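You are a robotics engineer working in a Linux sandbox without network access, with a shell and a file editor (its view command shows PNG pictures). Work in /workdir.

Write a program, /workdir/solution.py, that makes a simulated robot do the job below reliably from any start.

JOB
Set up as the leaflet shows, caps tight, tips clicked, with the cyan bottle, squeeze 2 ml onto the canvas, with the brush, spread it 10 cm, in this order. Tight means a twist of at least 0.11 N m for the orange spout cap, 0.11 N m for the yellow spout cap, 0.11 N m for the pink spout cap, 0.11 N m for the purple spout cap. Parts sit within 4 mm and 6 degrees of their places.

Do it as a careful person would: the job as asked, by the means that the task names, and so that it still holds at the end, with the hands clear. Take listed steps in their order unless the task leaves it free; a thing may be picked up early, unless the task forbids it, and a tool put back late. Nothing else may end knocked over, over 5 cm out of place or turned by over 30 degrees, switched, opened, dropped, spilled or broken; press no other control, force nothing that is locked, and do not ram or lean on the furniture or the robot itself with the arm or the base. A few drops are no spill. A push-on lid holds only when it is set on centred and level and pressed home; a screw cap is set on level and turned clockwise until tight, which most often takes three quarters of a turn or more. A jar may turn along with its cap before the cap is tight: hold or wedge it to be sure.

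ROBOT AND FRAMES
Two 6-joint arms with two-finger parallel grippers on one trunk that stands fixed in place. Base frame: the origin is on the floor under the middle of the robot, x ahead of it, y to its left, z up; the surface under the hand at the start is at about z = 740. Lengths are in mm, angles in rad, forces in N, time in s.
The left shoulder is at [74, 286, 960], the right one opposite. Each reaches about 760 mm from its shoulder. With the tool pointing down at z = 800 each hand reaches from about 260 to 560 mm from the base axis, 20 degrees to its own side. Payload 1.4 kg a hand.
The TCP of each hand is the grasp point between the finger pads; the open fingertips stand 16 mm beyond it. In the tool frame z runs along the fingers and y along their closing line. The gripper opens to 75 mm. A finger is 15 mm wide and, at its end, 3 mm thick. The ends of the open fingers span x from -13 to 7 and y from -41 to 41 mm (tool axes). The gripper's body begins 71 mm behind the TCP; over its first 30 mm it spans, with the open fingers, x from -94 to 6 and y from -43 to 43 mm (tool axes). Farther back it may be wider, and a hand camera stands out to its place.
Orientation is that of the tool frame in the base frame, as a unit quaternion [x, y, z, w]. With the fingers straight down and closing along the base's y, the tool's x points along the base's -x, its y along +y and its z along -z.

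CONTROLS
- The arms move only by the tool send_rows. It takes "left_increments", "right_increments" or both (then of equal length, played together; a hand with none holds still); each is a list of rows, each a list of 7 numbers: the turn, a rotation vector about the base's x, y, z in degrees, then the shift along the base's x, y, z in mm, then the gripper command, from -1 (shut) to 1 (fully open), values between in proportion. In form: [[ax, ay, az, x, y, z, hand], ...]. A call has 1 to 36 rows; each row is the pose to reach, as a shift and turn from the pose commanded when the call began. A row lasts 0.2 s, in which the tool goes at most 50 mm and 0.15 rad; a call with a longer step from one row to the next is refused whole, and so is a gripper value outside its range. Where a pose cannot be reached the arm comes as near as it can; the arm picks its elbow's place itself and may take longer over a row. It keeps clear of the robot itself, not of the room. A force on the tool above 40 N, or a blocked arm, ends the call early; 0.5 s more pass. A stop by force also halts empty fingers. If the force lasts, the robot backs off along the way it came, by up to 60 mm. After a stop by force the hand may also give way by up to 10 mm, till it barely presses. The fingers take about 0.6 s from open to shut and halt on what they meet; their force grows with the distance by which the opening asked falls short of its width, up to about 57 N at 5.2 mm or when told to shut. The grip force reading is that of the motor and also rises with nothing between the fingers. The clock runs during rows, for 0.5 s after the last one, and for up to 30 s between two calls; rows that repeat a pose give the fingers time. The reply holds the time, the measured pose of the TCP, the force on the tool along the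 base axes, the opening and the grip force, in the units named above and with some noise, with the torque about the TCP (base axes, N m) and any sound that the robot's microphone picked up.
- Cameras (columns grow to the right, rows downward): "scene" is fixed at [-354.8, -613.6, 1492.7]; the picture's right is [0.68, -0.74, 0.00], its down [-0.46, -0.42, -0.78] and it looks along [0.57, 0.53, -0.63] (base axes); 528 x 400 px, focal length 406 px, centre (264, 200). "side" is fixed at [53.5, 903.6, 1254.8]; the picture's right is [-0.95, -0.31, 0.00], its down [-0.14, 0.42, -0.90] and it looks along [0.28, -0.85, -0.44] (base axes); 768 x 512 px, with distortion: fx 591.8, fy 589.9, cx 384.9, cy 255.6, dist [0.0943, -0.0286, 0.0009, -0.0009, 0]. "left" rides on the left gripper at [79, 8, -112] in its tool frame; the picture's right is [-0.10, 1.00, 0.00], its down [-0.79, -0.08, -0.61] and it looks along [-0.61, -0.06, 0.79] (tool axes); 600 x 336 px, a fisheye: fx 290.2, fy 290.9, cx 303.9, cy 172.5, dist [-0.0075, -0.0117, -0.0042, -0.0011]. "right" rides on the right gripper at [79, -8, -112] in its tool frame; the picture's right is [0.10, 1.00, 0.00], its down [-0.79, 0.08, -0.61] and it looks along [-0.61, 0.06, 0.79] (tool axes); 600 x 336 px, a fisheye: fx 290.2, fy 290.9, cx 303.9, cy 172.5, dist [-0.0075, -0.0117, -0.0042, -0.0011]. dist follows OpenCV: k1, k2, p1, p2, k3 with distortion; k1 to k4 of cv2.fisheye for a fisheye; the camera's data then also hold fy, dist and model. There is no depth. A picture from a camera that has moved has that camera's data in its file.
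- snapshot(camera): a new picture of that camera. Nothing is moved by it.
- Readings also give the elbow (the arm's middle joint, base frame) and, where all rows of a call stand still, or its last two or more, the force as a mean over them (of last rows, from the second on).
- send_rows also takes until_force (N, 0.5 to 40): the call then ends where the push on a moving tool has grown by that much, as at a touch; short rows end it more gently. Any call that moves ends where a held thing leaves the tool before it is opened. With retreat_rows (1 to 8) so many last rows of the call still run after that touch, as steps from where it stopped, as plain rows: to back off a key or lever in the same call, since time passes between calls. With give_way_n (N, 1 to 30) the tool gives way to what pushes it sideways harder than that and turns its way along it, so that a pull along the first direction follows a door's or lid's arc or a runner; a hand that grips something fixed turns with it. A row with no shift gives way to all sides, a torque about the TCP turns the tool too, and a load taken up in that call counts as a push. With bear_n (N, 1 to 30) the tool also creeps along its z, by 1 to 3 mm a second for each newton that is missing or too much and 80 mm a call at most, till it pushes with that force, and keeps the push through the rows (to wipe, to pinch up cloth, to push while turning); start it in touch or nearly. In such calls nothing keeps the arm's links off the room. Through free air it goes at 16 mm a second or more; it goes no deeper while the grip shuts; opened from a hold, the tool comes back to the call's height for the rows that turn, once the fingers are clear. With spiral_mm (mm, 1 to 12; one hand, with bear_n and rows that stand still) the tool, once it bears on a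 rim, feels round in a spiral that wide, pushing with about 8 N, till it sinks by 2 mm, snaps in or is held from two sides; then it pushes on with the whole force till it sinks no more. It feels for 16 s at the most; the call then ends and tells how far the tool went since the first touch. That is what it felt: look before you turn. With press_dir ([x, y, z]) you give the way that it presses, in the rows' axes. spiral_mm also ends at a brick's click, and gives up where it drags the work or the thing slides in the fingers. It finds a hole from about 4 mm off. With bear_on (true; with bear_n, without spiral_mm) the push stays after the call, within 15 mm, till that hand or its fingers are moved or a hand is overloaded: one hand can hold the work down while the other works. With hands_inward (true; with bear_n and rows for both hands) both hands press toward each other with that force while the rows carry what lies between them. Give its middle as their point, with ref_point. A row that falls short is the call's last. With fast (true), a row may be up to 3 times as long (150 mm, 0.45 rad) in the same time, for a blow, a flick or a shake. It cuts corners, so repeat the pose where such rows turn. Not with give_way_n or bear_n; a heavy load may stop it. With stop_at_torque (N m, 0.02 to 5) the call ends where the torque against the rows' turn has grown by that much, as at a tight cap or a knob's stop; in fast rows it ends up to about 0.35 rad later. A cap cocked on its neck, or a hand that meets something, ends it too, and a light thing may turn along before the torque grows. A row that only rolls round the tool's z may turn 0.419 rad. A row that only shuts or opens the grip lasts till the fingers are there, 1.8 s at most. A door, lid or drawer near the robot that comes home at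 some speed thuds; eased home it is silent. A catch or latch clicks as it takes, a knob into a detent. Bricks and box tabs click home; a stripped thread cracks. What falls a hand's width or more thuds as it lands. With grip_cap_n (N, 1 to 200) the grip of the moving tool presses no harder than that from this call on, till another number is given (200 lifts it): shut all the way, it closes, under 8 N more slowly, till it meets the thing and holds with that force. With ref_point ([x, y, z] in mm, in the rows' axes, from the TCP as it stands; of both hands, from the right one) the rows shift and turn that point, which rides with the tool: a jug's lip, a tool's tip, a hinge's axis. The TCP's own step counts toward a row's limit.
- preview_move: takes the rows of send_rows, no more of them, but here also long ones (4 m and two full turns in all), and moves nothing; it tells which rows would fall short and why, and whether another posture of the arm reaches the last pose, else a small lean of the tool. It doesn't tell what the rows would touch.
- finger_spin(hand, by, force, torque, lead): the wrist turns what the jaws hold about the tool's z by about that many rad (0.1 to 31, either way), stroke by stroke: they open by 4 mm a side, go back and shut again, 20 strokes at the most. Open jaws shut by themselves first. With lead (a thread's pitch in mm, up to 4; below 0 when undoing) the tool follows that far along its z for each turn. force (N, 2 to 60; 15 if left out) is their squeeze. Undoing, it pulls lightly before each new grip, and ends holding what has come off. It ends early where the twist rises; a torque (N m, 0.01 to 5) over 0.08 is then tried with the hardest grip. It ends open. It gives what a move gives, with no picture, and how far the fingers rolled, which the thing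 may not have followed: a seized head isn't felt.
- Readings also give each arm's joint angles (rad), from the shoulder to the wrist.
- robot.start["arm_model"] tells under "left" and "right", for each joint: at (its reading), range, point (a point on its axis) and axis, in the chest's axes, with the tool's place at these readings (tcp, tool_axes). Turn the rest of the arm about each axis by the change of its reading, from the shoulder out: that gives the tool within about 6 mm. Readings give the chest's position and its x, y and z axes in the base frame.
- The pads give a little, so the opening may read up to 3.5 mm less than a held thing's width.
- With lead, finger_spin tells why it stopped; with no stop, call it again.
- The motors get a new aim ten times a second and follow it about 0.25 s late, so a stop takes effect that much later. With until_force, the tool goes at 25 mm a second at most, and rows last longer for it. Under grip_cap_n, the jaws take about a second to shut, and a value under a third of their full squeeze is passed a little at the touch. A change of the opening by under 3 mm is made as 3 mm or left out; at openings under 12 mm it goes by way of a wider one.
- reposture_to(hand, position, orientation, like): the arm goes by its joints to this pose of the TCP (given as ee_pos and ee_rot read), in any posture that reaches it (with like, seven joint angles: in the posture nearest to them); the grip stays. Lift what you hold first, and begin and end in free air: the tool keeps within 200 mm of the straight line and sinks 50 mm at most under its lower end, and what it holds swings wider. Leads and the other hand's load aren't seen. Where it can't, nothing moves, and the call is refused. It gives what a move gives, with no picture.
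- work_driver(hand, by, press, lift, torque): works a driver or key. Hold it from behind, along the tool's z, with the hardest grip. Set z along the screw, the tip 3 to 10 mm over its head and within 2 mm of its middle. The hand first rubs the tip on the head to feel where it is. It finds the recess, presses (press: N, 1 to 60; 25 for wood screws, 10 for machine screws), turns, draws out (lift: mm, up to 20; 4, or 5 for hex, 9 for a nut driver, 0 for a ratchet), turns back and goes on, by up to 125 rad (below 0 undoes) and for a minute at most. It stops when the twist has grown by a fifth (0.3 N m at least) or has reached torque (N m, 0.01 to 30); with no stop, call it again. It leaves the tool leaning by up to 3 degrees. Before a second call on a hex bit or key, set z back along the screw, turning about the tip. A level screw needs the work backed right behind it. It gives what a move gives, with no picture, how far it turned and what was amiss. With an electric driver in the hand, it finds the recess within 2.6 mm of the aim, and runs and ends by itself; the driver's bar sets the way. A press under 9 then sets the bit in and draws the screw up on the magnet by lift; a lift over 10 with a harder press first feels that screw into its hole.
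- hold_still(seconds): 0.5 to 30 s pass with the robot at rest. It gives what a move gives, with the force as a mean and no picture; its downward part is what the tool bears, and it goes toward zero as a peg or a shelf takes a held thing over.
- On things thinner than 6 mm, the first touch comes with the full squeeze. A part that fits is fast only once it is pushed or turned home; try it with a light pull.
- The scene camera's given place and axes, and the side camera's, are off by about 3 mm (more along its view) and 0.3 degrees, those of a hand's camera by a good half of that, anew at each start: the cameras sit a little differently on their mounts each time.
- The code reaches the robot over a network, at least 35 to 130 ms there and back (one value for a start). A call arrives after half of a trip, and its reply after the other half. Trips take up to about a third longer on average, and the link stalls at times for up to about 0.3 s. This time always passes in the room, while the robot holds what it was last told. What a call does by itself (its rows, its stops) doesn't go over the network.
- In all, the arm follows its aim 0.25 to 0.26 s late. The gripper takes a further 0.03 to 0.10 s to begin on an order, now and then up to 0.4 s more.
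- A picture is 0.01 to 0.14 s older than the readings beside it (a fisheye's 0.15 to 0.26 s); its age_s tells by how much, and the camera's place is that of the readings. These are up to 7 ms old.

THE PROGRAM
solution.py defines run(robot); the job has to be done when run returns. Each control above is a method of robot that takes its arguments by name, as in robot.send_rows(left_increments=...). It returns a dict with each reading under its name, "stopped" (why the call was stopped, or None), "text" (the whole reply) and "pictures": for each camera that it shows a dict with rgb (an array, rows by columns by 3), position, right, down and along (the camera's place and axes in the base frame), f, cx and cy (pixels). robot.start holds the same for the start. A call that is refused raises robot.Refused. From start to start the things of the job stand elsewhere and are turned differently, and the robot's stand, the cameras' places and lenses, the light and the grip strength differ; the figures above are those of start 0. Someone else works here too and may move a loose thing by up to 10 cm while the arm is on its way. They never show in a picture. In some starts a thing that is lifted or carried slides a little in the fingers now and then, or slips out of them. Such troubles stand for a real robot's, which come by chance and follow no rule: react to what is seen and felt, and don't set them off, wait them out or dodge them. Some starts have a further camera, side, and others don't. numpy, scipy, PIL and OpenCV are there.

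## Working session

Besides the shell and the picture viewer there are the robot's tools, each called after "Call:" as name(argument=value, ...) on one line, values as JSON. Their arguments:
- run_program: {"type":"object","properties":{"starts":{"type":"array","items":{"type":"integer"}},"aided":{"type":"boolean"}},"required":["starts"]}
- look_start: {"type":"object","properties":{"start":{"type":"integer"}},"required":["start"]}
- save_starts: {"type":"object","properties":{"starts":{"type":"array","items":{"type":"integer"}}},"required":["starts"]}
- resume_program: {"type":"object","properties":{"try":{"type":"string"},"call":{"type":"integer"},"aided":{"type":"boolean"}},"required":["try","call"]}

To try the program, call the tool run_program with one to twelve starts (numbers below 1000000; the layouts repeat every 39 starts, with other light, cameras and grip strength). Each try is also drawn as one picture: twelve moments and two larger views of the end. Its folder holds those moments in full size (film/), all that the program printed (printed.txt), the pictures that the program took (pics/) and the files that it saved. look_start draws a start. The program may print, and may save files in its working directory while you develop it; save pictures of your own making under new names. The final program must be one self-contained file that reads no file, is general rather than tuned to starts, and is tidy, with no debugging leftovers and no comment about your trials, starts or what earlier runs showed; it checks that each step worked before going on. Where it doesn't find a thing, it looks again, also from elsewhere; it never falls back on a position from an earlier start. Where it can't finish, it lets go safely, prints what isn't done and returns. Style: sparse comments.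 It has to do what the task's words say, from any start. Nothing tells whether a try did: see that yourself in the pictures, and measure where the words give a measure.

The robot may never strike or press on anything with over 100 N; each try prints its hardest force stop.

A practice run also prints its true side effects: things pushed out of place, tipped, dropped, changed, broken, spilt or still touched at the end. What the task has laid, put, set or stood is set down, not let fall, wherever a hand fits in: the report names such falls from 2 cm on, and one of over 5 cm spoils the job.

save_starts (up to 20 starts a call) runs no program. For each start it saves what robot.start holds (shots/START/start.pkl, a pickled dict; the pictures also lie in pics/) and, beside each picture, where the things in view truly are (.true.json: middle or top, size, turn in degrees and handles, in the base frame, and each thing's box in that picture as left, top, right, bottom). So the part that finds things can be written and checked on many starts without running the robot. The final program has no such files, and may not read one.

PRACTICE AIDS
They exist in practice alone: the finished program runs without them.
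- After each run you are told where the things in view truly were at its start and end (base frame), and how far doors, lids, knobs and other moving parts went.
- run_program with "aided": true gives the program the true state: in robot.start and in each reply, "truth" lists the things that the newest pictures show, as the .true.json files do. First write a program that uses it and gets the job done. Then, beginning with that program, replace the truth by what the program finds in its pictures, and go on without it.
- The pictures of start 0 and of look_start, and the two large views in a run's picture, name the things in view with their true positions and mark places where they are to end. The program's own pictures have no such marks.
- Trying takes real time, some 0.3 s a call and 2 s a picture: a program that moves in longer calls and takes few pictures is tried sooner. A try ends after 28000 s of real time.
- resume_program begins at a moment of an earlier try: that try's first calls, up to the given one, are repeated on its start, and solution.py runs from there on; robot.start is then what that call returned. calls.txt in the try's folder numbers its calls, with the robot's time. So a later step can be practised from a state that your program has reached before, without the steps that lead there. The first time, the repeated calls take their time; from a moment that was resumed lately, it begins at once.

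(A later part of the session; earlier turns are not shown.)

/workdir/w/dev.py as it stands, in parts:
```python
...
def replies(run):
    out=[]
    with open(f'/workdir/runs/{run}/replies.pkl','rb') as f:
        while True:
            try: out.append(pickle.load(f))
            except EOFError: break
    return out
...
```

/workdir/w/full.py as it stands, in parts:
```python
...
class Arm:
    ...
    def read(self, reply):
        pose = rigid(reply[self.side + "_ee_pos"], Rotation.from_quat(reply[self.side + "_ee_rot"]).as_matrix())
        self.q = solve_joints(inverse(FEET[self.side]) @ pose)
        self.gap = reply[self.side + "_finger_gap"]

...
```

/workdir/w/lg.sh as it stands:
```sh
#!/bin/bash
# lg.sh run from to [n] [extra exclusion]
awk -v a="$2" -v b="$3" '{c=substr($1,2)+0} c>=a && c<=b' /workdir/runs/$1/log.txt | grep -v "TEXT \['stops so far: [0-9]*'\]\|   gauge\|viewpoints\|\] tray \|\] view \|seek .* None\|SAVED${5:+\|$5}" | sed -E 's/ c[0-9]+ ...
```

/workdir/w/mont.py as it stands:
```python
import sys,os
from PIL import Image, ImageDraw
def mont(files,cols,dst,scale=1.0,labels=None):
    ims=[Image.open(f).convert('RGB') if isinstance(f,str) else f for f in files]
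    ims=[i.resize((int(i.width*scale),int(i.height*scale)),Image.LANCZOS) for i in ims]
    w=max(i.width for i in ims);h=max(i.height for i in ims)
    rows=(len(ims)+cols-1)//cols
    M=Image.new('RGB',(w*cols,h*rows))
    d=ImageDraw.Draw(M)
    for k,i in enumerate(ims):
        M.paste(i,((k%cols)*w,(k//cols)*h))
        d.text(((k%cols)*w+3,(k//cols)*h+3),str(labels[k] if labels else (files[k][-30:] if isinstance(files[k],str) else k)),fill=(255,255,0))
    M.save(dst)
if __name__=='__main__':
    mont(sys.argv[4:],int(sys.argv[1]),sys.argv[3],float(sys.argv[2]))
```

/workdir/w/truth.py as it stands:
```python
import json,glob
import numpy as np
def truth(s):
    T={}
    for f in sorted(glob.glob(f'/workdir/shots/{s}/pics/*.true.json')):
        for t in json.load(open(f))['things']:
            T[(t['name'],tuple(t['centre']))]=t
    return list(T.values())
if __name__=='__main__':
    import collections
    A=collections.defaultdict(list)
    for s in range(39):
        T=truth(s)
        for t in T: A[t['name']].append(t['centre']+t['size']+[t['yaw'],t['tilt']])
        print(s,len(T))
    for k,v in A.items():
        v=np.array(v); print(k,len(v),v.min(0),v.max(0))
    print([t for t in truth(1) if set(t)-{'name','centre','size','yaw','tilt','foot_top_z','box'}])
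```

Call:
run_program(starts=[13,17,22,26,25,28,3,14], aided=true)

```text
start 13: the program ran to its end; ended at 3888 s after 1779 calls; force stops 0; side effects: pour brush on the floor; something was spilt; picture: runs/029_start13/film.png
truly, at the start (base frame, mm): stool riser middle [302.0, 311.0, 770.0], turned 124.0 degrees; stool riser middle [407.0, 270.0, 770.0], turned -93.0 degrees; stool riser middle [335.0, 395.0, 770.0], turned 115.0 degrees; stool riser middle [330.0, 216.0, 770.0], turned -82.0 degrees; canvas middle [510.0, 335.0, 799.0], turned -90.0 degrees; short orange bottle middle [324.0, -399.0, 795.0], turned 18.0 degrees; short yellow bottle middle [481.0, -394.0, 795.0], turned 91.0 degrees; short pink bottle middle [679.0, -204.0, 795.0], turned 170.0 degrees; short purple bottle middle [331.0, -247.0, 795.0], turned -89.0 degrees; small drip cup middle [528.0, -243.0, 770.0], turned -176.0 degrees; orange spout cap middle [259.0, -231.0, 760.0], turned 91.0 degrees; orange spout tip middle [392.0, -439.0, 749.0], turned 27.0 degrees; yellow spout cap middle [327.0, -319.0, 760.0], turned -79.0 degrees; yellow spout tip middle [402.0, -388.0, 749.0], turned -49.0 degrees; pink spout cap middle [628.0, -484.0, 760.0], turned 137.0 degrees; pink spout tip middle [631.0, -423.0, 749.0], turned 23.0 degrees
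truly, at the end (base frame, mm): stool riser middle [387.0, 106.0, 784.0], turned 90.0 degrees; stool riser middle [387.0, -104.0, 784.0], turned -90.0 degrees; stool riser middle [471.0, 106.0, 784.0], turned 90.0 degrees; stool riser middle [471.0, -105.0, 784.0], turned -180.0 degrees; canvas middle [444.0, 5.0, 823.0], turned -93.0 degrees; short orange bottle middle [559.0, 136.0, 809.0], turned -20.0 degrees; short yellow bottle middle [559.0, 69.0, 809.0], turned -34.0 degrees; short pink bottle middle [557.0, 0.0, 809.0], turned 26.0 degrees; short purple bottle middle [559.0, -67.0, 809.0], turned 127.0 degrees; small drip cup middle [558.0, -136.0, 784.0], turned -135.0 degrees; orange spout cap middle [559.0, 136.0, 871.0], turned 21.0 degrees; orange spout tip middle [559.0, 136.0, 891.0], turned 107.0 degrees; yellow spout cap middle [559.0, 69.0, 871.0], turned -146.0 degrees; yellow spout tip middle [559.0, 69.0, 891.0], turned 11.0 degrees; pink spout cap middle [557.0, 0.0, 871.0], turned 28.0 degrees; pink spout tip middle [557.0, 0.0, 891.0], turned 177.0 degrees
GAVE UP squeezing the paint the cyan bottle cannot be brought to its place
GAVE UP cyan bottle back the cyan bottle cannot be brought to its place
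GAVE UP spreading the paint the brush was not found
GAVE UP brush back the brush was not found
volume 0.96 reach 0

start 17: the program ran to its end; ended at 2224 s after 906 calls; force stops 0; side effects: none; picture: runs/029_start17/film.png
truly, at the start (base frame, mm): stool riser middle [430.0, 224.0, 770.0], turned -100.0 degrees; stool riser middle [487.0, 371.0, 770.0], turned 101.0 degrees; stool riser middle [437.0, 513.0, 770.0], turned -63.0 degrees; stool riser middle [401.0, 288.0, 770.0], turned -89.0 degrees; canvas middle [610.0, 335.0, 799.0], turned -90.0 degrees; short orange bottle middle [552.0, -476.0, 795.0], turned 1.0 degrees; short yellow bottle middle [465.0, -321.0, 795.0], turned -107.0 degrees; short pink bottle middle [351.0, -341.0, 795.0], turned 146.0 degrees; short purple bottle middle [394.0, -155.0, 795.0], turned -89.0 degrees; small drip cup middle [555.0, -397.0, 770.0], turned -21.0 degrees; orange spout cap middle [725.0, -389.0, 760.0], turned 49.0 degrees; orange spout tip middle [647.0, -207.0, 749.0], turned 53.0 degrees; yellow spout cap middle [523.0, -226.0, 760.0], turned 99.0 degrees; yellow spout tip middle [663.0, -340.0, 749.0], turned -175.0 degrees; pink spout cap middle [691.0, -295.0, 760.0], turned -114.0 degrees; pink spout tip middle [702.0, -240.0, 749.0], turned 54.0 degrees
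truly, at the end (base frame, mm): stool riser middle [571.0, -105.0, 784.0], turned 180.0 degrees; stool riser middle [487.0, -105.0, 784.0], turned 91.0 degrees; stool riser middle [571.0, 104.0, 784.0], turned -90.0 degrees; stool riser middle [487.0, 104.0, 784.0], turned -90.0 degrees; canvas middle [549.0, -34.0, 823.0], turned -90.0 degrees; short orange bottle middle [658.0, 136.0, 809.0], turned -75.0 degrees; short yellow bottle middle [659.0, 69.0, 809.0], turned 166.0 degrees; short pink bottle middle [658.0, 1.0, 809.0], turned 12.0 degrees; short purple bottle middle [658.0, -67.0, 809.0], turned 150.0 degrees; small drip cup middle [659.0, -136.0, 784.0], turned 48.0 degrees; orange spout cap middle [658.0, 136.0, 871.0], turned 3.0 degrees; orange spout tip middle [658.0, 136.0, 891.0], turned 92.0 degrees; yellow spout cap middle [659.0, 69.0, 871.0], turned 13.0 degrees; yellow spout tip middle [592.0, 12.0, 760.0], turned 89.0 degrees; pink spout cap middle [658.0, 1.0, 871.0], turned 160.0 degrees; pink spout tip middle [658.0, 1.0, 891.0], turned 84.0 degrees
GAVE UP yellow tip the yellow tip cannot be reached
GAVE UP spreading the paint the paint is not spread far enough
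volume 2.04 reach 98

start 22: the program ran to its end; ended at 1973 s after 837 calls; force stops 0; side effects: spilled 4 ml or g; something was spilt; picture: runs/029_start22/film.png
truly, at the start (base frame, mm): stool riser middle [279.0, 304.0, 770.0], turned -178.0 degrees; stool riser middle [263.0, 471.0, 770.0], turned -74.0 degrees; stool riser middle [239.0, 229.0, 770.0], turned -153.0 degrees; stool riser middle [348.0, 394.0, 770.0], turned -144.0 degrees; canvas middle [460.0, 385.0, 799.0], turned -90.0 degrees; short orange bottle middle [227.0, -448.0, 795.0], turned 11.0 degrees; short yellow bottle middle [247.0, -234.0, 795.0], turned -153.0 degrees; short pink bottle middle [321.0, -198.0, 795.0], turned -170.0 degrees; short purple bottle middle [337.0, -356.0, 795.0], turned -99.0 degrees; small drip cup middle [453.0, -391.0, 770.0], turned 66.0 degrees; orange spout cap middle [581.0, -202.0, 760.0], turned 23.0 degrees; orange spout tip middle [187.0, -12.0, 749.0], turned -165.0 degrees; yellow spout cap middle [463.0, -279.0, 760.0], turned 146.0 degrees; yellow spout tip middle [375.0, -225.0, 749.0], turned -65.0 degrees; pink spout cap middle [337.0, -438.0, 760.0], turned 87.0 degrees; pink spout tip middle [489.0, -198.0, 749.0], turned 161.0 degrees
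truly, at the end (base frame, mm): stool riser middle [421.0, 156.0, 784.0], turned 180.0 degrees; stool riser middle [337.0, -54.0, 784.0], turned -90.0 degrees; stool riser middle [223.0, 198.0, 760.0], turned 12.0 degrees; stool riser middle [420.0, -54.0, 784.0], turned -180.0 degrees; canvas middle [392.0, 46.0, 823.0], turned -93.0 degrees; short orange bottle middle [507.0, 187.0, 809.0], turned -29.0 degrees; short yellow bottle middle [509.0, 118.0, 809.0], turned 91.0 degrees; short pink bottle middle [508.0, 49.0, 809.0], turned 76.0 degrees; short purple bottle middle [508.0, -19.0, 809.0], turned 161.0 degrees; small drip cup middle [507.0, -87.0, 784.0], turned -26.0 degrees; orange spout cap middle [507.0, 187.0, 871.0], turned -110.0 degrees; orange spout tip middle [507.0, 187.0, 891.0], turned -55.0 degrees; yellow spout cap middle [509.0, 118.0, 871.0], turned 5.0 degrees; yellow spout tip middle [509.0, 118.0, 891.0], turned -35.0 degrees; pink spout cap middle [508.0, 49.0, 871.0], turned 76.0 degrees; pink spout tip middle [508.0, 49.0, 891.0], turned -169.0 degrees
GAVE UP riser 4 the riser cannot be reached
GAVE UP spreading the paint no free way for the arm
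volume 4.03 reach 0

start 26: the program ran to its end; ended at 1784 s after 763 calls; force stops 0; side effects: none; picture: runs/029_start26/film.png
truly, at the start (base frame, mm): stool riser middle [281.0, 390.0, 770.0], turned -44.0 degrees; stool riser middle [382.0, 372.0, 770.0], turned -28.0 degrees; stool riser middle [271.0, 569.0, 770.0], turned 105.0 degrees; stool riser middle [401.0, 502.0, 770.0], turned 77.0 degrees; canvas middle [510.0, 435.0, 799.0], turned -90.0 degrees; short orange bottle middle [295.0, -253.0, 795.0], turned 82.0 degrees; short yellow bottle middle [380.0, -416.0, 795.0], turned -75.0 degrees; short pink bottle middle [272.0, -394.0, 795.0], turned 87.0 degrees; short purple bottle middle [371.0, -176.0, 795.0], turned 119.0 degrees; small drip cup middle [618.0, -241.0, 770.0], turned 47.0 degrees; orange spout cap middle [467.0, -331.0, 760.0], turned 86.0 degrees; orange spout tip middle [285.0, -328.0, 749.0], turned -94.0 degrees; yellow spout cap middle [641.0, -80.0, 760.0], turned -62.0 degrees; yellow spout tip middle [589.0, -332.0, 749.0], turned 92.0 degrees; pink spout cap middle [301.0, -134.0, 760.0], turned -32.0 degrees; pink spout tip middle [519.0, -223.0, 749.0], turned -6.0 degrees
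truly, at the end (base frame, mm): stool riser middle [470.0, 205.0, 784.0], turned -90.0 degrees; stool riser middle [470.0, -4.0, 784.0], turned 0.0 degrees; stool riser middle [386.0, -6.0, 784.0], turned 90.0 degrees; stool riser middle [386.0, 205.0, 784.0], turned 90.0 degrees; canvas middle [429.0, 100.0, 823.0], turned -89.0 degrees; short orange bottle middle [557.0, 236.0, 809.0], turned -31.0 degrees; short yellow bottle middle [557.0, 168.0, 809.0], turned -147.0 degrees; short pink bottle middle [557.0, 99.0, 809.0], turned 89.0 degrees; short purple bottle middle [559.0, 31.0, 809.0], turned 42.0 degrees; small drip cup middle [558.0, -35.0, 784.0], turned 89.0 degrees; orange spout cap middle [557.0, 236.0, 871.0], turned 66.0 degrees; orange spout tip middle [557.0, 236.0, 891.0], turned -41.0 degrees; yellow spout cap middle [557.0, 168.0, 871.0], turned 167.0 degrees; yellow spout tip middle [557.0, 168.0, 891.0], turned 173.0 degrees; pink spout cap middle [557.0, 99.0, 871.0], turned -83.0 degrees; pink spout tip middle [557.0, 99.0, 891.0], turned 74.0 degrees
volume 3.03 reach 122

start 25: the program ran to its end; ended at 1707 s after 683 calls; force stops 0; side effects: none; picture: runs/029_start25/film.png
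truly, at the start (base frame, mm): stool riser middle [485.0, 303.0, 770.0], turned -10.0 degrees; stool riser middle [456.0, 448.0, 770.0], turned 85.0 degrees; stool riser middle [476.0, 369.0, 770.0], turned -92.0 degrees; stool riser middle [402.0, 334.0, 770.0], turned -169.0 degrees; canvas middle [610.0, 335.0, 799.0], turned -90.0 degrees; short orange bottle middle [664.0, -519.0, 795.0], turned -150.0 degrees; short yellow bottle middle [513.0, -251.0, 795.0], turned -171.0 degrees; short pink bottle middle [458.0, -373.0, 795.0], turned 114.0 degrees; short purple bottle middle [405.0, -221.0, 795.0], turned 19.0 degrees; small drip cup middle [537.0, -369.0, 770.0], turned 126.0 degrees; orange spout cap middle [463.0, -447.0, 760.0], turned 20.0 degrees; orange spout tip middle [369.0, -131.0, 749.0], turned 69.0 degrees; yellow spout cap middle [675.0, -231.0, 760.0], turned 42.0 degrees; yellow spout tip middle [405.0, -149.0, 749.0], turned -13.0 degrees; pink spout cap middle [786.0, -439.0, 760.0], turned -127.0 degrees; pink spout tip middle [655.0, -434.0, 749.0], turned 175.0 degrees
truly, at the end (base frame, mm): stool riser middle [487.0, -105.0, 784.0], turned 0.0 degrees; stool riser middle [571.0, -104.0, 784.0], turned 90.0 degrees; stool riser middle [486.0, 106.0, 784.0], turned -90.0 degrees; stool riser middle [570.0, 106.0, 784.0], turned -180.0 degrees; canvas middle [527.0, -1.0, 823.0], turned -90.0 degrees; short orange bottle middle [658.0, 137.0, 809.0], turned 136.0 degrees; short yellow bottle middle [657.0, 68.0, 809.0], turned 27.0 degrees; short pink bottle middle [658.0, -1.0, 809.0], turned 26.0 degrees; short purple bottle middle [658.0, -67.0, 809.0], turned -120.0 degrees; small drip cup middle [658.0, -135.0, 784.0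], turned 147.0 degrees; orange spout cap middle [658.0, 137.0, 871.0], turned -55.0 degrees; orange spout tip middle [658.0, 137.0, 891.0], turned 109.0 degrees; yellow spout cap middle [657.0, 68.0, 871.0], turned -8.0 degrees; yellow spout tip middle [657.0, 68.0, 891.0], turned 27.0 degrees; pink spout cap middle [658.0, -1.0, 871.0], turned 155.0 degrees; pink spout tip middle [658.0, -1.0, 891.0], turned -144.0 degrees
volume 3.22 reach 115

start 28: the program ran to its end; ended at 1775 s after 747 calls; force stops 0; side effects: none; picture: runs/029_start28/film.png
truly, at the start (base frame, mm): stool riser middle [333.0, 412.0, 770.0], turned -42.0 degrees; stool riser middle [450.0, 455.0, 770.0], turned -38.0 degrees; stool riser middle [449.0, 370.0, 770.0], turned -14.0 degrees; stool riser middle [338.0, 243.0, 770.0], turned -168.0 degrees; canvas middle [560.0, 435.0, 799.0], turned -90.0 degrees; short orange bottle middle [607.0, -258.0, 795.0], turned -43.0 degrees; short yellow bottle middle [710.0, -367.0, 795.0], turned -133.0 degrees; short pink bottle middle [324.0, -197.0, 795.0], turned 13.0 degrees; short purple bottle middle [504.0, -366.0, 795.0], turned 179.0 degrees; small drip cup middle [354.0, -323.0, 770.0], turned 110.0 degrees; orange spout cap middle [558.0, -441.0, 760.0], turned 2.0 degrees; orange spout tip middle [317.0, -77.0, 749.0], turned 51.0 degrees; yellow spout cap middle [495.0, -181.0, 760.0], turned -146.0 degrees; yellow spout tip middle [655.0, -155.0, 749.0], turned 118.0 degrees; pink spout cap middle [419.0, -194.0, 760.0], turned 63.0 degrees; pink spout tip middle [694.0, -50.0, 749.0], turned -89.0 degrees
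truly, at the end (base frame, mm): stool riser middle [521.0, 204.0, 784.0], turned -90.0 degrees; stool riser middle [437.0, 205.0, 784.0], turned -90.0 degrees; stool riser middle [521.0, -5.0, 784.0], turned 0.0 degrees; stool riser middle [437.0, -6.0, 784.0], turned -180.0 degrees; canvas middle [479.0, 100.0, 823.0], turned -89.0 degrees; short orange bottle middle [609.0, 236.0, 809.0], turned -140.0 degrees; short yellow bottle middle [609.0, 168.0, 809.0], turned 151.0 degrees; short pink bottle middle [608.0, 101.0, 809.0], turned -10.0 degrees; short purple bottle middle [608.0, 31.0, 809.0], turned 60.0 degrees; small drip cup middle [608.0, -36.0, 784.0], turned 168.0 degrees; orange spout cap middle [609.0, 236.0, 871.0], turned -64.0 degrees; orange spout tip middle [609.0, 236.0, 891.0], turned 101.0 degrees; yellow spout cap middle [609.0, 168.0, 871.0], turned 89.0 degrees; yellow spout tip middle [609.0, 168.0, 891.0], turned -162.0 degrees; pink spout cap middle [608.0, 101.0, 871.0], turned 26.0 degrees; pink spout tip middle [608.0, 101.0, 891.0], turned -70.0 degrees
volume 3.56 reach 116

start 3: the program ran to its end; ended at 2231 s after 925 calls; force stops 0; side effects: none; picture: runs/029_start3/film.png
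truly, at the start (base frame, mm): stool riser middle [510.0, 563.0, 770.0], turned -86.0 degrees; stool riser middle [425.0, 348.0, 770.0], turned -174.0 degrees; stool riser middle [340.0, 416.0, 770.0], turned 134.0 degrees; stool riser middle [341.0, 239.0, 770.0], turned 38.0 degrees; canvas middle [560.0, 385.0, 799.0], turned -90.0 degrees; short orange bottle middle [382.0, -184.0, 795.0], turned 40.0 degrees; short yellow bottle middle [442.0, -255.0, 795.0], turned -96.0 degrees; short pink bottle middle [442.0, -469.0, 795.0], turned -1.0 degrees; short purple bottle middle [368.0, -313.0, 795.0], turned 124.0 degrees; small drip cup middle [520.0, -390.0, 770.0], turned 28.0 degrees; orange spout cap middle [656.0, -289.0, 760.0], turned 148.0 degrees; orange spout tip middle [534.0, -226.0, 749.0], turned -61.0 degrees; yellow spout cap middle [369.0, -474.0, 760.0], turned 24.0 degrees; yellow spout tip middle [584.0, -339.0, 749.0], turned -135.0 degrees; pink spout cap middle [740.0, -107.0, 760.0], turned -134.0 degrees; pink spout tip middle [546.0, -193.0, 749.0], turned -105.0 degrees
truly, at the end (base frame, mm): stool riser middle [437.0, 154.0, 784.0], turned -90.0 degrees; stool riser middle [521.0, 155.0, 784.0], turned 180.0 degrees; stool riser middle [437.0, -55.0, 784.0], turned 90.0 degrees; stool riser middle [521.0, -56.0, 784.0], turned 0.0 degrees; canvas middle [477.0, 50.0, 823.0], turned -90.0 degrees; short orange bottle middle [609.0, 186.0, 809.0], turned -29.0 degrees; short yellow bottle middle [609.0, 118.0, 809.0], turned 149.0 degrees; short pink bottle middle [609.0, 50.0, 809.0], turned -47.0 degrees; short purple bottle middle [608.0, -18.0, 809.0], turned 11.0 degrees; small drip cup middle [609.0, -87.0, 784.0],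 turned 36.0 degrees; orange spout cap middle [609.0, 186.0, 871.0], turned 139.0 degrees; orange spout tip middle [609.0, 186.0, 891.0], turned 40.0 degrees; yellow spout cap middle [609.0, 118.0, 871.0], turned -25.0 degrees; yellow spout tip middle [609.0, 118.0, 891.0], turned -55.0 degrees; pink spout cap middle [609.0, 50.0, 871.0], turned 140.0 degrees; pink spout tip middle [609.0, 50.0, 891.0], turned -86.0 degrees
GAVE UP squeezing the paint the cyan bottle cannot be reached
GAVE UP cyan bottle back the cyan bottle cannot be reached
GAVE UP spreading the paint the paint is not spread far enough
volume 0.00 reach 0

start 14: the program ran to its end; ended at 2423 s after 1025 calls; force stops 1, the hardest at 40 N; side effects: none; picture: runs/029_start14/film.png
truly, at the start (base frame, mm): stool riser middle [408.0, 423.0, 770.0], turned -80.0 degrees; stool riser middle [360.0, 317.0, 770.0], turned 128.0 degrees; stool riser middle [331.0, 195.0, 770.0], turned 3.0 degrees; stool riser middle [445.0, 292.0, 770.0], turned 169.0 degrees; canvas middle [560.0, 385.0, 799.0], turned -90.0 degrees; short orange bottle middle [539.0, -467.0, 795.0], turned -3.0 degrees; short yellow bottle middle [340.0, -162.0, 795.0], turned 73.0 degrees; short pink bottle middle [328.0, -413.0, 795.0], turned -176.0 degrees; short purple bottle middle [496.0, -369.0, 795.0], turned 167.0 degrees; small drip cup middle [656.0, -214.0, 770.0], turned 12.0 degrees; orange spout cap middle [597.0, -350.0, 760.0], turned 91.0 degrees; orange spout tip middle [559.0, -227.0, 749.0], turned 22.0 degrees; yellow spout cap middle [359.0, -480.0, 760.0], turned -155.0 degrees; yellow spout tip middle [369.0, -68.0, 749.0], turned 157.0 degrees; pink spout cap middle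 [465.0, -240.0, 760.0], turned 88.0 degrees; pink spout tip middle [364.0, 119.0, 749.0], turned -164.0 degrees
truly, at the end (base frame, mm): stool riser middle [521.0, 155.0, 784.0], turned -90.0 degrees; stool riser middle [435.0, 154.0, 784.0], turned 90.0 degrees; stool riser middle [521.0, -56.0, 784.0], turned -90.0 degrees; stool riser middle [437.0, -56.0, 784.0], turned 180.0 degrees; canvas middle [482.0, 52.0, 823.0], turned -90.0 degrees; short orange bottle middle [609.0, 186.0, 809.0], turned 155.0 degrees; short yellow bottle middle [609.0, 118.0, 809.0], turned -10.0 degrees; short pink bottle middle [609.0, 50.0, 809.0], turned 125.0 degrees; short purple bottle middle [607.0, -19.0, 809.0], turned 129.0 degrees; small drip cup middle [607.0, -86.0, 784.0], turned 40.0 degrees; orange spout cap middle [609.0, 186.0, 871.0], turned -143.0 degrees; orange spout tip middle [328.0, -159.0, 749.0], turned 42.0 degrees; yellow spout cap middle [609.0, 118.0, 871.0], turned 180.0 degrees; yellow spout tip middle [389.0, -68.0, 749.0], turned 173.0 degrees; pink spout cap middle [609.0, 50.0, 871.0], turned -30.0 degrees; pink spout tip middle [609.0, 50.0, 891.0], turned -167.0 degrees
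GAVE UP orange tip something is in the hand's way
GAVE UP yellow tip the fingers missed the yellow tip
GAVE UP squeezing the paint a place is out of reach
GAVE UP spreading the paint the paint is not spread far enough
volume 0.00 reach 0
```

```bash
cd /workdir/runs; for s in 25 28 26 17 22 13; do echo == $s; grep "DOSE\|blob diam" 029_start$s/log.txt | grep DOSE | sed -E 's/ c[0-9]+\]/]/' | cut -c1-90 | head -12; done; for s in 3 14 25 28; do echo == $s; grep "TROUBLE\|GAVE\|out of reach\|stopped in\|set aside" 029_start$s/log.txt | grep -v "  sent" | cut -c1-230 | head -40; done
```

```text
== 25
[633 t1596] DOSE 12.00 volume 1.84 [-29.16  81.56   1.  ]
[638 t1602] DOSE 12.00 volume 3.22 [-28.6   80.78   1.  ]
== 28
[698 t1666] DOSE 12.00 volume 1.76 [-28.66 -26.7    1.  ]
[703 t1673] DOSE 12.00 volume 3.56 [-26.78 -28.54   1.  ]
== 26
[718 t1669] DOSE 12.00 volume 3.03 [  6.28 -67.54   1.  ]
== 17
[719 t1792] DOSE 12.00 volume 2.04 [-14.54  46.19   1.  ]
== 22
[702 t1665] DOSE 12.00 volume 4.03 [-23.8   69.84   1.  ]
== 13
[665 t1596] DOSE 12.00 volume 0.96 [ 2.8 48.1  1. ]
== 3
[181 t410 c75] TROUBLE the yellow bottle slipped from the fingers
[654 t1585 c142] TROUBLE the cyan bottle slipped from the fingers
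[737 t1789 c191] set aside cyan bottle inf None None
[737 t1789 c191] TROUBLE the cyan bottle cannot be reached
[738 t1789 c193] set aside cyan bottle inf None None
[738 t1789 c193] TROUBLE the cyan bottle cannot be reached
[739 t1789 c195] set aside cyan bottle inf None None
[739 t1789 c195] TROUBLE the cyan bottle cannot be reached
[740 t1789 c197] set aside cyan bottle inf None None
[740 t1789 c197] TROUBLE the cyan bottle cannot be reached
[740 t1789 c197] GAVE UP squeezing the paint the cyan bottle cannot be reached
[741 t1789 c199] set aside cyan bottle inf None None
[741 t1789 c199] TROUBLE the cyan bottle cannot be reached
[742 t1789 c201] set aside cyan bottle inf None None
[742 t1789 c201] TROUBLE the cyan bottle cannot be reached
[743 t1789 c203] set aside cyan bottle inf None None
[743 t1789 c203] TROUBLE the cyan bottle cannot be reached
[744 t1789 c205] set aside cyan bottle inf None None
[744 t1789 c205] TROUBLE the cyan bottle cannot be reached
[745 t1789 c207] set aside cyan bottle inf None None
[745 t1789 c207] TROUBLE the cyan bottle cannot be reached
[745 t1789 c207] GAVE UP cyan bottle back the cyan bottle cannot be reached
[777 t1880 c211] TROUBLE the paint is not spread far enough
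[813 t1965 c216] TROUBLE the paint is not spread far enough
[849 t2050 c221] TROUBLE the paint is not spread far enough
[885 t2134 c226] TROUBLE the paint is not spread far enough
[921 t2219 c231] TROUBLE the paint is not spread far enough
[921 t2219 c231] GAVE UP spreading the paint the paint is not spread far enough
== 14
[419 t1072 c112] TROUBLE the purple cap has been moved
[446 t1133 c115]   TEXT ['right hand out of reach, approached as far as the arm can: row 18 (row 18: the arm would meet the other arm; short by 37.0 mm and 0.105 rad)']
[447 t1134 c115]   TEXT ['right hand out of reach, approached as far as the arm can: row 5 (row 5: the arm would meet the other arm; short by 6.0 mm and 0.157 rad)', 'the right forearm leant on something, up to 6 N']
[448 t1136 c115]   TEXT ["right hand out of reach, approached as far as the arm can: row 4 (row 4: the arm can't take that pose from this posture; short by 1.0 mm and 0.052 rad)", 'the right forearm leant on something, up to 9 N',
[449 t1137 c115]   TEXT ['right hand out of reach, approached as far as the arm can: row 3 (row 3: the arm would meet the other arm; short by 15.0 mm and 0.017 rad)', 'stops so far: 1']
[450 t1139 c115]   TEXT ['right hand out of reach, approached as far as the arm can: row 1 (row 1: the arm would meet the other arm; short by 24.0 mm and 0.07 rad)', 'stops so far: 1']
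[452 t1145 c115]   TEXT ['right hand out of reach, approached as far as the arm can: row 18 (row 18: the arm is stretched; short by 3.0 mm and 0.14 rad)', 'stops so far: 1']
[453 t1148 c115]   TEXT ['stops so far: 2, the hardest at 40 N', 'stopped in row 11 (right hand): the force on the tool passed its limit at 40 N (the readings are from after the stop); the commanded pose is now the measured one']
[492 t1274 c119] TROUBLE something is in the hand's way
[501 t1298 c120] TROUBLE something is in the hand's way
[510 t1323 c121] TROUBLE something is in the hand's way
[519 t1347 c122] TROUBLE something is in the hand's way
[528 t1372 c123] TROUBLE something is in the hand's way
[530 t1374 c123] GAVE UP orange tip something is in the hand's way
[536 t1393 c124] TROUBLE something is in the hand's way
[540 t1397 c125] TROUBLE the yellow tip has been moved
[544 t1404 c126] TROUBLE something is in the hand's way
[553 t1418 c127] TROUBLE the fingers missed the yellow tip
[572 t1461 c130] TROUBLE the fingers missed the yellow tip
[572 t1461 c130] GAVE UP yellow tip the fingers missed the yellow tip
[771 t1835 c165] TROUBLE a place is out of reach
[788 t1874 c167] TROUBLE a place is out of reach
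[804 t1907 c169] TROUBLE a place is out of reach
[820 t1941 c172] TROUBLE a place is out of reach
[836 t1974 c174] TROUBLE a place is out of reach
[842 t1984 c174] GAVE UP squeezing the paint a place is out of reach
[876 t2062 c179] TROUBLE the paint is not spread far enough
[912 t2149 c183] TROUBLE the paint is not spread far enough
[948 t2235 c187] TROUBLE the paint is not spread far enough
[985 t2324 c192] TROUBLE the paint is not spread far enough
[1021 t2411 c197] TROUBLE the paint is not spread far enough
[1021 t2411 c197] GAVE UP spreading the paint the paint is not spread far enough
== 25
[289 t716 c95] TROUBLE something is in the hand's way
[358 t918 c106] set aside pink cap 28.16 right 66.00
== 28
[484 t1226 c117] set aside cyan bottle 1.51 right 46.00
```

```bash
cd /workdir/runs; for r in 025_start*; do echo $r $(grep "DOSE " $r/log.txt | awk '{printf "%s:%s ", $5, $7}'); done; grep -h "DOSETEST" 025*/log.txt | sed -E 's/\[[0-9]+ t[0-9]+ c[0-9]+\]//' | cut -c1-100 | head -40; cd /workdir/w; diff <(sed -n '/def plan_squeeze/,/def plan_stroke/p;/def pulse/,/def spread_paint/p' src_old6/h_paint.py) <(sed -n '/def plan_squeeze/,/def plan_stroke/p;/def pulse/,/def spread_paint/p' src/h_paint.py)
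```

```text
025_start13
025_start14
025_start16
025_start17 12.00:1.54 12.00:3.27
025_start18 12.00:1.30 12.00:2.71
025_start19 12.00:1.99 12.00:4.22
025_start20 12.00:2.59
025_start21 12.00:1.54 12.00:2.62
025_start22 12.00:1.70 12.00:3.65
025_start24 12.00:1.61 12.00:3.36
025_start25
025_start26 12.00:2.26
 DOSETEST none 30 0.00 inf
 DOSETEST none 15 0.00 inf
 DOSETEST none 30 0.75 inf
 DOSETEST none 50 0.60 inf
 DOSETEST none 0 0.00 inf
 DOSETEST none 40 0.00 inf
 DOSETEST none 60 0.00 inf
 DOSETEST dip 50 closing -0.00 volume 1.79 [ 4.8  -7.81  1.  ] az -60.00
 DOSETEST dip 50 closing -0.00 volume 3.06 [ 4.18 -5.93  1.  ] az -60.00
 DOSETEST dip 30 closing -0.00 volume 1.77 [  5.99 -11.18   1.  ] az -60.00
 DOSETEST dip 30 closing -0.00 volume 4.04 [  5.65 -11.17   1.  ] az -60.00
 DOSETEST dip 15 closing 0.00 volume 0.71 [-21.16  12.99   1.  ] az 150.00
 DOSETEST dip 15 closing 0.00 volume 0.95 [-19.64  10.9    1.  ] az 150.00
 DOSETEST dip 30 closing 0.75 volume 1.48 [17.    5.57  1.  ] az 0.00
 DOSETEST dip 30 closing 0.75 volume 1.99 [15.74  7.06  1.  ] az 0.00
 DOSETEST dip 50 closing -0.49 volume 1.48 [-4.77 11.05  1.  ] az 120.00
 DOSETEST dip 50 closing -0.49 volume 2.89 [-2.39 10.62  1.  ] az 120.00
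 DOSETEST dip 0 closing 0.17 volume 0.24 [ 23.53 -16.77   1.  ] az -30.00
 DOSETEST dip 0 closing 0.17 volume 0.61 [ 21.43 -14.42   1.  ] az -30.00
 DOSETEST dip 40 closing 0.26 volume 1.64 [ 9.57 -6.63  1.  ] az -45.00
 DOSETEST dip 40 closing 0.26 volume 3.12 [-2.81 -9.51  1.  ] az -45.00
 DOSETEST none 60 0.00 inf
3,5c3,5
<         azimuth, dip, spin = grid(np.arange(0, 360, 15), (30, 40, 50, 60), np.arange(0, 360, 15)).T * DEG
<         poses = shift(*place + (0, 0, 32)) @ turn("z", azimuth) @ turn("y", np.pi / 2 + dip) @ turn("z", spin) @ NOZZLE
<         arm, holds, best = self.nearest(self.cyan.pose[:3, 3]), holds_of(self.cyan, TILTS[TILTS > 44 * DEG]), (np.inf,)
---
>         azimuth, dip, spin = grid(np.arange(0, 360, 15), (17, 24, 32), np.arange(0, 360, 15)).T * DEG
>         poses = shift(*place + (0, 0, 36)) @ turn("z", azimuth) @ turn("y", np.pi / 2 + dip) @ turn("z", spin) @ NOZZLE
>         arm, holds, best = self.nearest(self.cyan.pose[:3, 3]), holds_of(self.cyan), (np.inf,)
8c8
<             there = self.rate_way(arm, way, 45, (self.cyan,)) + 8 * (np.pi / 2 - dip) ** 2
---
>             there = self.rate_way(arm, way, 45, (self.cyan,)) + 60 * dip ** 2
17c17
<         arm.send(np.c_[arm.aim - jog[0] + jog[1:], np.zeros(4)], grip_cap_n=GRIPS["squeeze bottle"][2])
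---
>         arm.send(np.c_[arm.aim - jog[0] + jog[1:], np.zeros(4)], grip_cap_n=self.cyan.grip.squeeze)
23a24,25
>         if cyan.home is not None:
>             self.tidy(cyan)
38c40
<         for _ in range(12):
---
>         for _ in range(16):
```

```bash
cd /workdir/w; ./lg.sh 029_start26 706 722 40; ./lg.sh 029_start25 626 640 30; ./lg.sh 029_start22 696 704 20
```

```text
[706 t1644] sent r miss [ 0.4 -0.8 -0.5] gap 44.40 gf 5.60 {'grip_cap_n': 2.0} 
[707 t1646] sent r miss [3.6 0.7 4.9] gap 44.40 gf 5.90 
[708 t1646] slid? cyan bottle 2.00 0.94 0.00 
[708 t1646] measured cyan bottle ((1.0), (47.0)) [ 430.89 -266.44 768.17] lean 1.00 
[709 t1650] sent l miss [-2.1 -1.5 -1.4] gap 9.70 gf 0.00 
[710 t1655] sent r miss [-90.3 205.4 -29.7] gap 44.40 gf 5.80 
[711 t1659] sent r miss [-0.8 1.1 2.1] gap 44.40 gf 5.40 
[712 t1663] sent l miss [-1.9 -2.3 -3.2] gap 9.70 gf 0.00 
[713 t1663] slid? cyan bottle -1.00 0.92 0.00 
[713 t1663] measured cyan bottle ((0.93), (65.0)) [276.54 128.97 910.28] lean 105.97 
[714 t1664] sent r miss [-1.5 0.5 2.8] gap 44.40 gf 5.80 
[715 t1666] sent r miss [-0.4 -0.4 2.2] gap 44.40 gf 11.60 {'grip_cap_n': 12.0} 
[716 t1667] sent r miss [0.6 0.4 4.1] gap 44.40 gf 6.90 {'grip_cap_n': 2.0} 
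[717 t1669] sent r miss [-0.4 1.4 5.6] gap 44.40 gf 7.20 
[718 t1669] blob diameter 30.00 31.50
[718 t1669] blob diameter 30.00 31.50
[718 t1669] DOSE 12.00 volume 3.03 [ 6.28 -67.54 1. ]
[719 t1673] sent l miss [-3.9 -0.9 -2.9] gap 9.70 gf 0.00 
[720 t1678] sent r miss [ 3.3 -132.9 -101.5] gap 44.40 gf 5.80 
[721 t1682] sent r miss [ 2. -0.2 0.5] gap 44.40 gf 6.70 
[722 t1682] slid? cyan bottle 2.00 0.94 0.00 
[722 t1682] measured cyan bottle ((1.0), (47.0)) [ 430.93 -264.85 767.67] lean 0.36 
[626 t1586] sent r miss [-0.7 1.1 -1.3] gap 44.60 gf 6.10 
[627 t1590] sent l miss [-2.1 -1.5 -3.6] gap 10.50 gf 0.10 
[628 t1590] slid? cyan bottle -2.00 0.81 0.00 
[628 t1590] measured cyan bottle ((0.97), (71.0)) [581.26 -75.03 914.48] lean 107.34 
[629 t1591] sent r miss [-0.5 2.2 2.1] gap 44.60 gf 6.20 
[630 t1593] sent r miss [-0.4 2. 1.9] gap 44.60 gf 11.50 {'grip_cap_n': 12.0} 
[631 t1594] sent r miss [-0.3 2.4 2.5] gap 44.60 gf 6.40 {'grip_cap_n': 2.0} 
[632 t1596] sent r miss [ 1.2 -0.3 7. ] gap 44.60 gf 6.70 
[633 t1596] blob diameter 24.17 25.48
[633 t1596] blob diameter 24.17 25.48
[633 t1596] DOSE 12.00 volume 1.84 [-29.16 81.56 1. ]
[634 t1598] sent r miss [-0.3 1.1 1.9] gap 44.60 gf 6.80 
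[635 t1599] sent r miss [-0.5 0.6 2.8] gap 44.60 gf 11.10 {'grip_cap_n': (12.0)} 
[636 t1600] sent r miss [-0.8 2. 1.7] gap 44.60 gf 6.40 {'grip_cap_n': 2.0} 
[637 t1602] sent r miss [ 1.8 -0.2 8.3] gap 44.60 gf 6.10 
[638 t1602] blob diameter 30.81 32.16
[638 t1602] blob diameter 30.81 32.16
[638 t1602] DOSE 12.00 volume 3.22 [-28.6 80.78 1. ]
[639 t1606] sent l miss [-1.8 0.7 -0.8] gap 10.50 gf 0.20 
[640 t1612] sent r miss [1.7 1.1 0.6] gap 44.60 gf 6.10 
[696 t1658] sent l miss [-0.3 2.2 -3.3] gap 9.20 gf 0.00 
[697 t1658] slid? cyan bottle -1.00 0.90 0.00 
[697 t1658] measured cyan bottle ((0.94), (59.0)) [467.3 -0.07 917.38] lean 106.80 
[698 t1660] sent r miss [ 2.3 -2.8 -2.5] gap 44.50 gf 3.60 
[699 t1661] sent r miss [ 1.7 -2.3 -1.9] gap 44.50 gf 14.80 {'grip_cap_n': 12.0} 
[700 t1663] sent r miss [ 1.4 -2. -1.6] gap 44.50 gf 5.60 {'grip_cap_n': 2.0} 
[701 t1665] sent r miss [ 1.4 -1.1 5.7] gap 44.50 gf 5.00 
[702 t1665] blob diameter 33.97 37.12
[702 t1665] blob diameter 33.97 37.12
[702 t1665] DOSE 12.00 volume 4.03 [-23.8 69.84 1. ]
[703 t1668] sent l miss [-1.3 -0.2 0. ] gap 9.20 gf 0.10 
[704 t1676] sent r miss [ 1.9 -0.2 -0.7] gap 44.50 gf 5.50 
```

```bash
cd /workdir/w; grep -ln "grip_cap" *.py | tr '\n' ' '; ls /workdir/runs | sed 's/_.*//' | uniq -c | tr '\n' ' '; cat > t76.py <<'E'
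import glob,pickle,collections,os
for f in sorted(glob.glob('/workdir/runs/*/calls.txt')):
    t=open(f).read()
    import re
    caps=collections.Counter(re.findall(r'grip_cap_n\W+([0-9.]+)',t))
    if len(set(caps)-{'200','200.0','25.0','30.0','6.0','2.0','12.0','20.0'}): print(f.split('/')[-2],dict(caps))
E
python t76.py; head -5 /workdir/runs/029_start26/calls.txt
```

```text
e1.py e4.py full.py t42.py y2.py y3.py y4.py       1 003       3 004       1 005       1 006       1 007      12 008       1 009       1 010       1 011       3 012       3 013       1 014       1 015       1 016       1 017       1 018       1 019       1 020       6 021       6 022       6 023      12 024      12 025      12 026       1 027       4 028       8 029 1 3.5 s send_rows
2 6.0 s send_rows
3 9.8 s send_rows
4 9.9 s snapshot
5 12.6 s send_rows
```

```bash
cd /workdir/w; grep -n -B6 -A14 "grip_cap" y2.py y3.py y4.py | cut -c1-190 | head -130; cat t42.py | head -30
```

```text
y2.py-27-    w.travel(arm, arm.motors(pose @ hold), upright=False)
y2.py-28-    w.watch(arm, place - (0, 0, 110), (), True)
y2.py-29-    def see(tag):
y2.py-30-        v = w.look(w.other(arm)); DEV.draw(w, v, tag, [cyan]); DEV.note(tag, "gap", arm.gap)
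y2.py-31-    see("inverted"); DEV.draw(w, w.look(arm), "own", [cyan])
y2.py-32-    def squeeze(force, seconds, relax):
y2.py:33:        arm.send(np.tile(np.r_[arm.aim, 0], (int(seconds * 5), 1)), grip_cap_n=force)
y2.py-34-        if relax:
y2.py-35-            arm.grip(0, 5)
y2.py-36-        see(f"F{force} T{seconds}")
y2.py-37-    if variant == 0:
y2.py-38-        for force in (8, 12, 16, 22, 30):
y2.py-39-            squeeze(force, 1, False)
y2.py-40-    if variant == 1:
y2.py-41-        for force, seconds in ((18, 1), (18, 1), (18, 3)):
y2.py-42-            squeeze(force, seconds, False)
y2.py-43-    if variant in (2, 3):
y2.py-44-        for force in (14, 14, 25, 25):
y2.py-45-            squeeze(force, 1, True)
y2.py-46-    arm.grip(0, 5); see("relaxed"); DEV.draw(w, w.look(arm), "own", [cyan])
y2.py-47-    w.travel(arm, arm.motors(back), upright=False)
--
y3.py-9-        chosen.append(places[score.argmax()]); score[norm(places - chosen[-1]) < 52] = -1e9
y3.py-10-    _, arm, hold, pose, _ = w.plan_squeeze(chosen[0] + (0, 0, 20))
y3.py-11-    w.pick(arm, cyan, hold)
y3.py-12-    home = Site(None, cyan.former, keyed=True)
y3.py-13-    for cap in (8, 2, 7, 2, 10, 2, 10, 4, 2):
y3.py-14-        arm.grip(0, cap); DEV.note("CAP", cap, arm.squeeze)
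y3.py:15:        arm.send(np.tile(np.r_[arm.aim, 0], (4, 1)), grip_cap_n=cap); DEV.note("CAP after", cap, arm.squeeze)
y3.py-16-    done = 0
y3.py-17-    for place in chosen:
y3.py-18-        azimuth, dip, spin = grid(np.arange(0, 360, 15), (30, 40, 50, 60), np.arange(0, 360, 15)).T * DEG
y3.py-19-        poses = shift(*place + (0, 0, 40)) @ turn("z", azimuth) @ turn("y", np.pi / 2 + dip) @ turn("z", spin) @ NOZZLE
y3.py-20-        tools = poses @ inverse(cyan.local)
y3.py-21-        cost = w.rate_way(arm, tools[None], 45, (cyan,), True) + 8 * (np.pi / 2 - dip) ** 2
y3.py-22-        if not np.isfinite(cost.min()): continue
y3.py-23-        try:
y3.py-24-            w.travel(arm, arm.motors(tools[cost.argmin()]))
y3.py-25-            if not w.watch(arm, place, (), False): continue
y3.py-26-            cells = w.dose(arm, shift(*place), (35, 35), np.zeros(3))
y3.py-27-        except Failed as e:
y3.py-28-            DEV.note("TROUBLE", e); continue
y3.py-29-        DEV.note("BLOB", place, len(cells) * CELL ** 2); done += 1
--
y4.py-30-def grip_test(w, arm):
y4.py-31-    arm.glide(shift(0, 0, -RISE - 2) @ arm.target, force=(0, 0, 0))
y4.py-32-    gap, keep = arm.gap, arm.held_gap
y4.py-33-    jog = np.outer((1, -1, 1, -1, 1, -1, 1, 0), (0, 0, 0, 0, 0.006, 0))
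y4.py-34-    DEV.hold = None
y4.py-35-    for d in (2.0, 1.6, 1.3, 1.0, 0.8, 0.6, 0.4, 0.2, 0.0, -0.2):
y4.py:36:        arm.send(np.c_[arm.aim + jog, np.r_[0, 0, np.full(6, gap - d)]], grip_cap_n=11)
y4.py-37-        DEV.note("HOLD", d, arm.squeeze, arm.gap)
y4.py-38-        if 4 < arm.squeeze < 7.5 and DEV.hold is None: DEV.hold = gap - d
y4.py-39-        if arm.squeeze < 3: break
y4.py-40-    arm.grip(0, 2); DEV.note("HOLD after", arm.squeeze, DEV.hold)
y4.py-41-    arm.glide(shift(0, 0, RISE + 2) @ arm.target, force=(0, 0, 1))
y4.py-42-
y4.py-43-
y4.py-44-def short_pulse(w, arm, squeeze, volume):
y4.py-45-    if DEV.hold is None: return w.pulse(arm, squeeze)
y4.py-46-    DEV.pulses = getattr(DEV, "pulses", 0) + 1
y4.py-47-    rows = (1, 2, 1, 3, 2, 2, 2, 2, 2, 2, 2, 2, 2)[DEV.pulses - 1]
y4.py-48-    jog = np.outer((1, -1, 1, -1, 1, 0), (0, 0, 0, 0, 0.006, 0))
y4.py:49:    arm.send(np.c_[arm.aim + jog, np.r_[np.zeros(rows), np.full(6 - rows, DEV.hold)]], grip_cap_n=squeeze)
y4.py-50-    DEV.note("PULSE", rows)
y4.py-51-    arm.grip(0, 2)
y4.py-52-
y4.py-53-
y4.py-54-def run(robot):
y4.py-55-    w = Painter(Counting(robot)); w.survey(); DEV.save(w, "survey")
y4.py-56-    n = start_number()
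y4.py-57-    if n in (23, 2, 5, 10, 35, 27):
y4.py-58-        DEV.trials = riser_trials
y4.py-59-    if n in (0, 6, 36):
y4.py-60-        DEV.grip_test, DEV.pulse = grip_test, short_pulse
y4.py-61-    for k in range(4 if n not in (23, 2, 5, 10, 35, 27) else 3): w.insist(w.place_riser, k)
y4.py-62-    DEV.save(w, "risers")
y4.py-63-    if n not in (23, 2, 5, 10, 35, 27):
from dev import *
for run in ['023_start15','023_start1','024_start0','024_start1','024_start3','024_start15','024_start6']:
    R=[]; f=open(f'/workdir/runs/{run}/replies.pkl','rb')
    while True:
        try: R.append(pickle.load(f))
        except EOFError: break
    print(run); first=None
    for i,(name,kw,r) in enumerate(R):
        c=kw.get('grip_cap_n')
        if name=='send_rows' and c and 'right_increments' in kw and 40<r['right_finger_gap']<47:
            M=Rotation.from_quat(r['right_ee_rot']).as_matrix()
            if first is None: first=M.T@np.array([0,0,1.]); print('  grip gap',r['right_finger_gap'],'z',r['right_ee_pos'][2],'tilt %.0f'%(np.degrees(np.arccos(-M[2,2]))))
            if 9.5<c<16 and (M@first)[2]<0 and r['right_grip_force']>8:
                print('   ',i,'cap',c,'gf',r['right_grip_force'],'dip %.0f'%np.degrees(np.arcsin(-(M@first)[2])),'closing z %.2f'%M[2,1],'dur %.2f %.2f'%(r['t']-R[i-1][2].get('t',0),R[i+1][2].get('t',0)-r['t']),'rows',len(kw['right_increments']))
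```

```bash
cd /workdir/runs; grep -H "HOLD\|PULSE\|CAP " 02[0-4]*/log.txt 01*/log.txt 2>/dev/null | sed -E 's/\/log.txt:\[[0-9]+ t[0-9]+ c[0-9]+\]//' | awk '{k=$1; $1=""; a[k]=a[k] " |" $0} END{for(k in a) print k, a[k]}' | cut -c1-600; grep -h "DOSE" 024_start0/log.txt 024_start6/log.txt 024_start36/log.txt | cut -c1-100; cd /workdir/w; cat > t77.py <<'E'
from dev import *
import collections
for run in sorted(glob.glob('/workdir/runs/02[0-59]_*'))+sorted(glob.glob('/workdir/runs/01[5-9]_*')):
    run=run.split('/')[-1]
    try: R=replies(run)
    except Exception: continue
    D=collections.defaultdict(list); cap=None
    for name,kw,r in R:
        if name=='send_rows' and 'right_increments' in kw:
            cap=kw.get('grip_cap_n',cap)
            if 43<r['right_finger_gap']<46 and cap and cap<20 and kw['right_increments'][-1][6]==-1: D[round(float(cap),1)].append(r['right_grip_force'])
    if len(D)>1: print(run,{k:np.round(np.percentile(v,[0,50,100]),1).tolist() if len(v)>3 else v for k,v in sorted(D.items())})
E
python t77.py | cut -c1-260
```

```text
023_start15  | CAP 8 5.60 | CAP after 8 5.60 | CAP 2 5.40 | CAP after 2 5.90 | CAP 7 5.10 | CAP after 7 5.90 | CAP 2 5.80 | CAP after 2 5.50 | CAP 10 10.20 | CAP after 10 10.40 | CAP 2 5.50 | CAP after 2 6.00 | CAP 10 10.40 | CAP after 10 10.50 | CAP 4 5.70 | CAP after 4 5.60 | CAP 2 6.40 | CAP after 2 5.70
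024_start36  | HOLD 2.00 10.70 42.80 | HOLD 1.60 10.30 42.80 | HOLD 1.30 10.20 42.80 | HOLD 1.00 9.70 42.80 | HOLD 0.80 10.30 42.80 | HOLD 0.60 5.80 42.90 | HOLD 0.40 51.20 42.50 | HOLD 0.20 1.10 43.00 | HOLD after 4.70 42.30 | PULSE 1
024_start0  | HOLD 2.00 11.50 42.80 | HOLD 1.60 10.70 42.80 | HOLD 1.30 11.60 42.80 | HOLD 1.00 11.70 42.80 | HOLD 0.80 11.20 42.80 | HOLD 0.60 56.20 42.50 | HOLD 0.40 55.70 42.50 | HOLD 0.20 0.00 43.60 | HOLD after 6.50 None
024_start6  | HOLD 2.00 10.20 44.40 | HOLD 1.60 10.00 44.40 | HOLD 1.30 10.00 44.40 | HOLD 1.00 5.60 44.40 | HOLD 0.80 51.30 44.00 | HOLD 0.60 50.90 44.00 | HOLD 0.40 1.00 44.80 | HOLD after 4.70 43.80 | PULSE 1 | PULSE 2 | PULSE 1 | PULSE 3 | PULSE 2
[214 t500 c68] DOSE 10.50 volume 0.00 
[219 t507 c68] DOSE 12.00 volume 1.31 [-16.25  67.37   1.  ]
[224 t514 c68] DOSE 12.00 volume 3.68 [-16.45  67.17   1.  ]
[159 t372 c63] DOSE 10.50 volume 0.00 
[164 t378 c63] DOSE 12.00 volume 0.59 [-21.89  75.12   1.  ]
[169 t385 c63] DOSE 12.00 volume 0.87 [-21.61  75.16   1.  ]
[174 t392 c63] DOSE 12.00 volume 1.70 [-21.51  74.34   1.  ]
[179 t399 c64] DOSE 12.00 volume 2.31 [-21.73  74.4    1.  ]
[217 t475 c59] DOSE 10.50 volume 10.45 [ -1.19 -82.55   1.  ]
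022_start15 {5.0: [5.7, 6.0, 8.2], 18.0: [15.4, 15.7, 15.6]}
022_start27 {5.0: [6.3, 7.0, 8.8], 8.0: [8.6], 12.0: [8.4], 16.0: [16.1]}
022_start35 {5.0: [5.6, 6.1, 8.3], 14.0: [14.5, 15.1]}
023_start1 {2.0: [4.6, 5.7, 6.7], 8.0: [5.5], 9.0: [5.6], 10.0: [11.1, 6.1], 11.0: [10.9]}
023_start15 {2.0: [3.6, 5.6, 6.4], 4.0: [5.7, 5.6], 7.0: [5.1, 5.9], 8.0: [5.2, 5.7, 10.2], 9.0: [5.3, 5.7, 5.8], 10.0: [10.2, 10.3, 10.5], 11.0: [9.5, 10.3, 10.6]}
024_start1 {2.0: [5.5, 6.0, 6.4], 10.5: [6.1], 12.0: [11.7, 11.4]}
024_start15 {2.0: [5.2, 5.6, 6.1], 10.5: [10.2, 10.4]}
024_start3 {2.0: [5.1, 6.2, 6.6], 10.5: [10.6, 6.4], 12.0: [11.2]}
025_start16 {2.0: [5.2, 6.1, 7.2], 12.0: [10.4, 10.9, 11.4]}
025_start17 {2.0: [4.9, 6.0, 6.9], 12.0: [11.3, 11.1]}
025_start19 {2.0: [5.7, 6.1, 7.0], 12.0: [11.4, 11.9]}
025_start20 {2.0: [5.6, 6.1, 6.9], 12.0: [11.4]}
025_start21 {2.0: [5.3, 5.8, 6.3], 12.0: [10.7, 9.9]}
025_start22 {2.0: [3.9, 5.2, 5.8], 12.0: [10.1, 9.8]}
025_start24 {2.0: [4.9, 5.4, 6.0], 12.0: [10.6, 10.6]}
025_start26 {2.0: [5.7, 6.5, 7.3], 12.0: [11.9]}
029_start13 {2.0: [3.0, 4.3, 6.4], 12.0: [11.2]}
029_start17 {2.0: [5.4, 6.2, 7.1], 12.0: [11.4]}
029_start22 {2.0: [3.2, 4.4, 5.6], 12.0: [14.8]}
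029_start25 {2.0: [5.1, 6.2, 6.8], 12.0: [11.5, 11.1]}
029_start26 {2.0: [5.4, 5.9, 7.2], 12.0: [11.6]}
029_start28 {2.0: [5.5, 6.2, 6.8], 12.0: [11.1, 11.6]}
```

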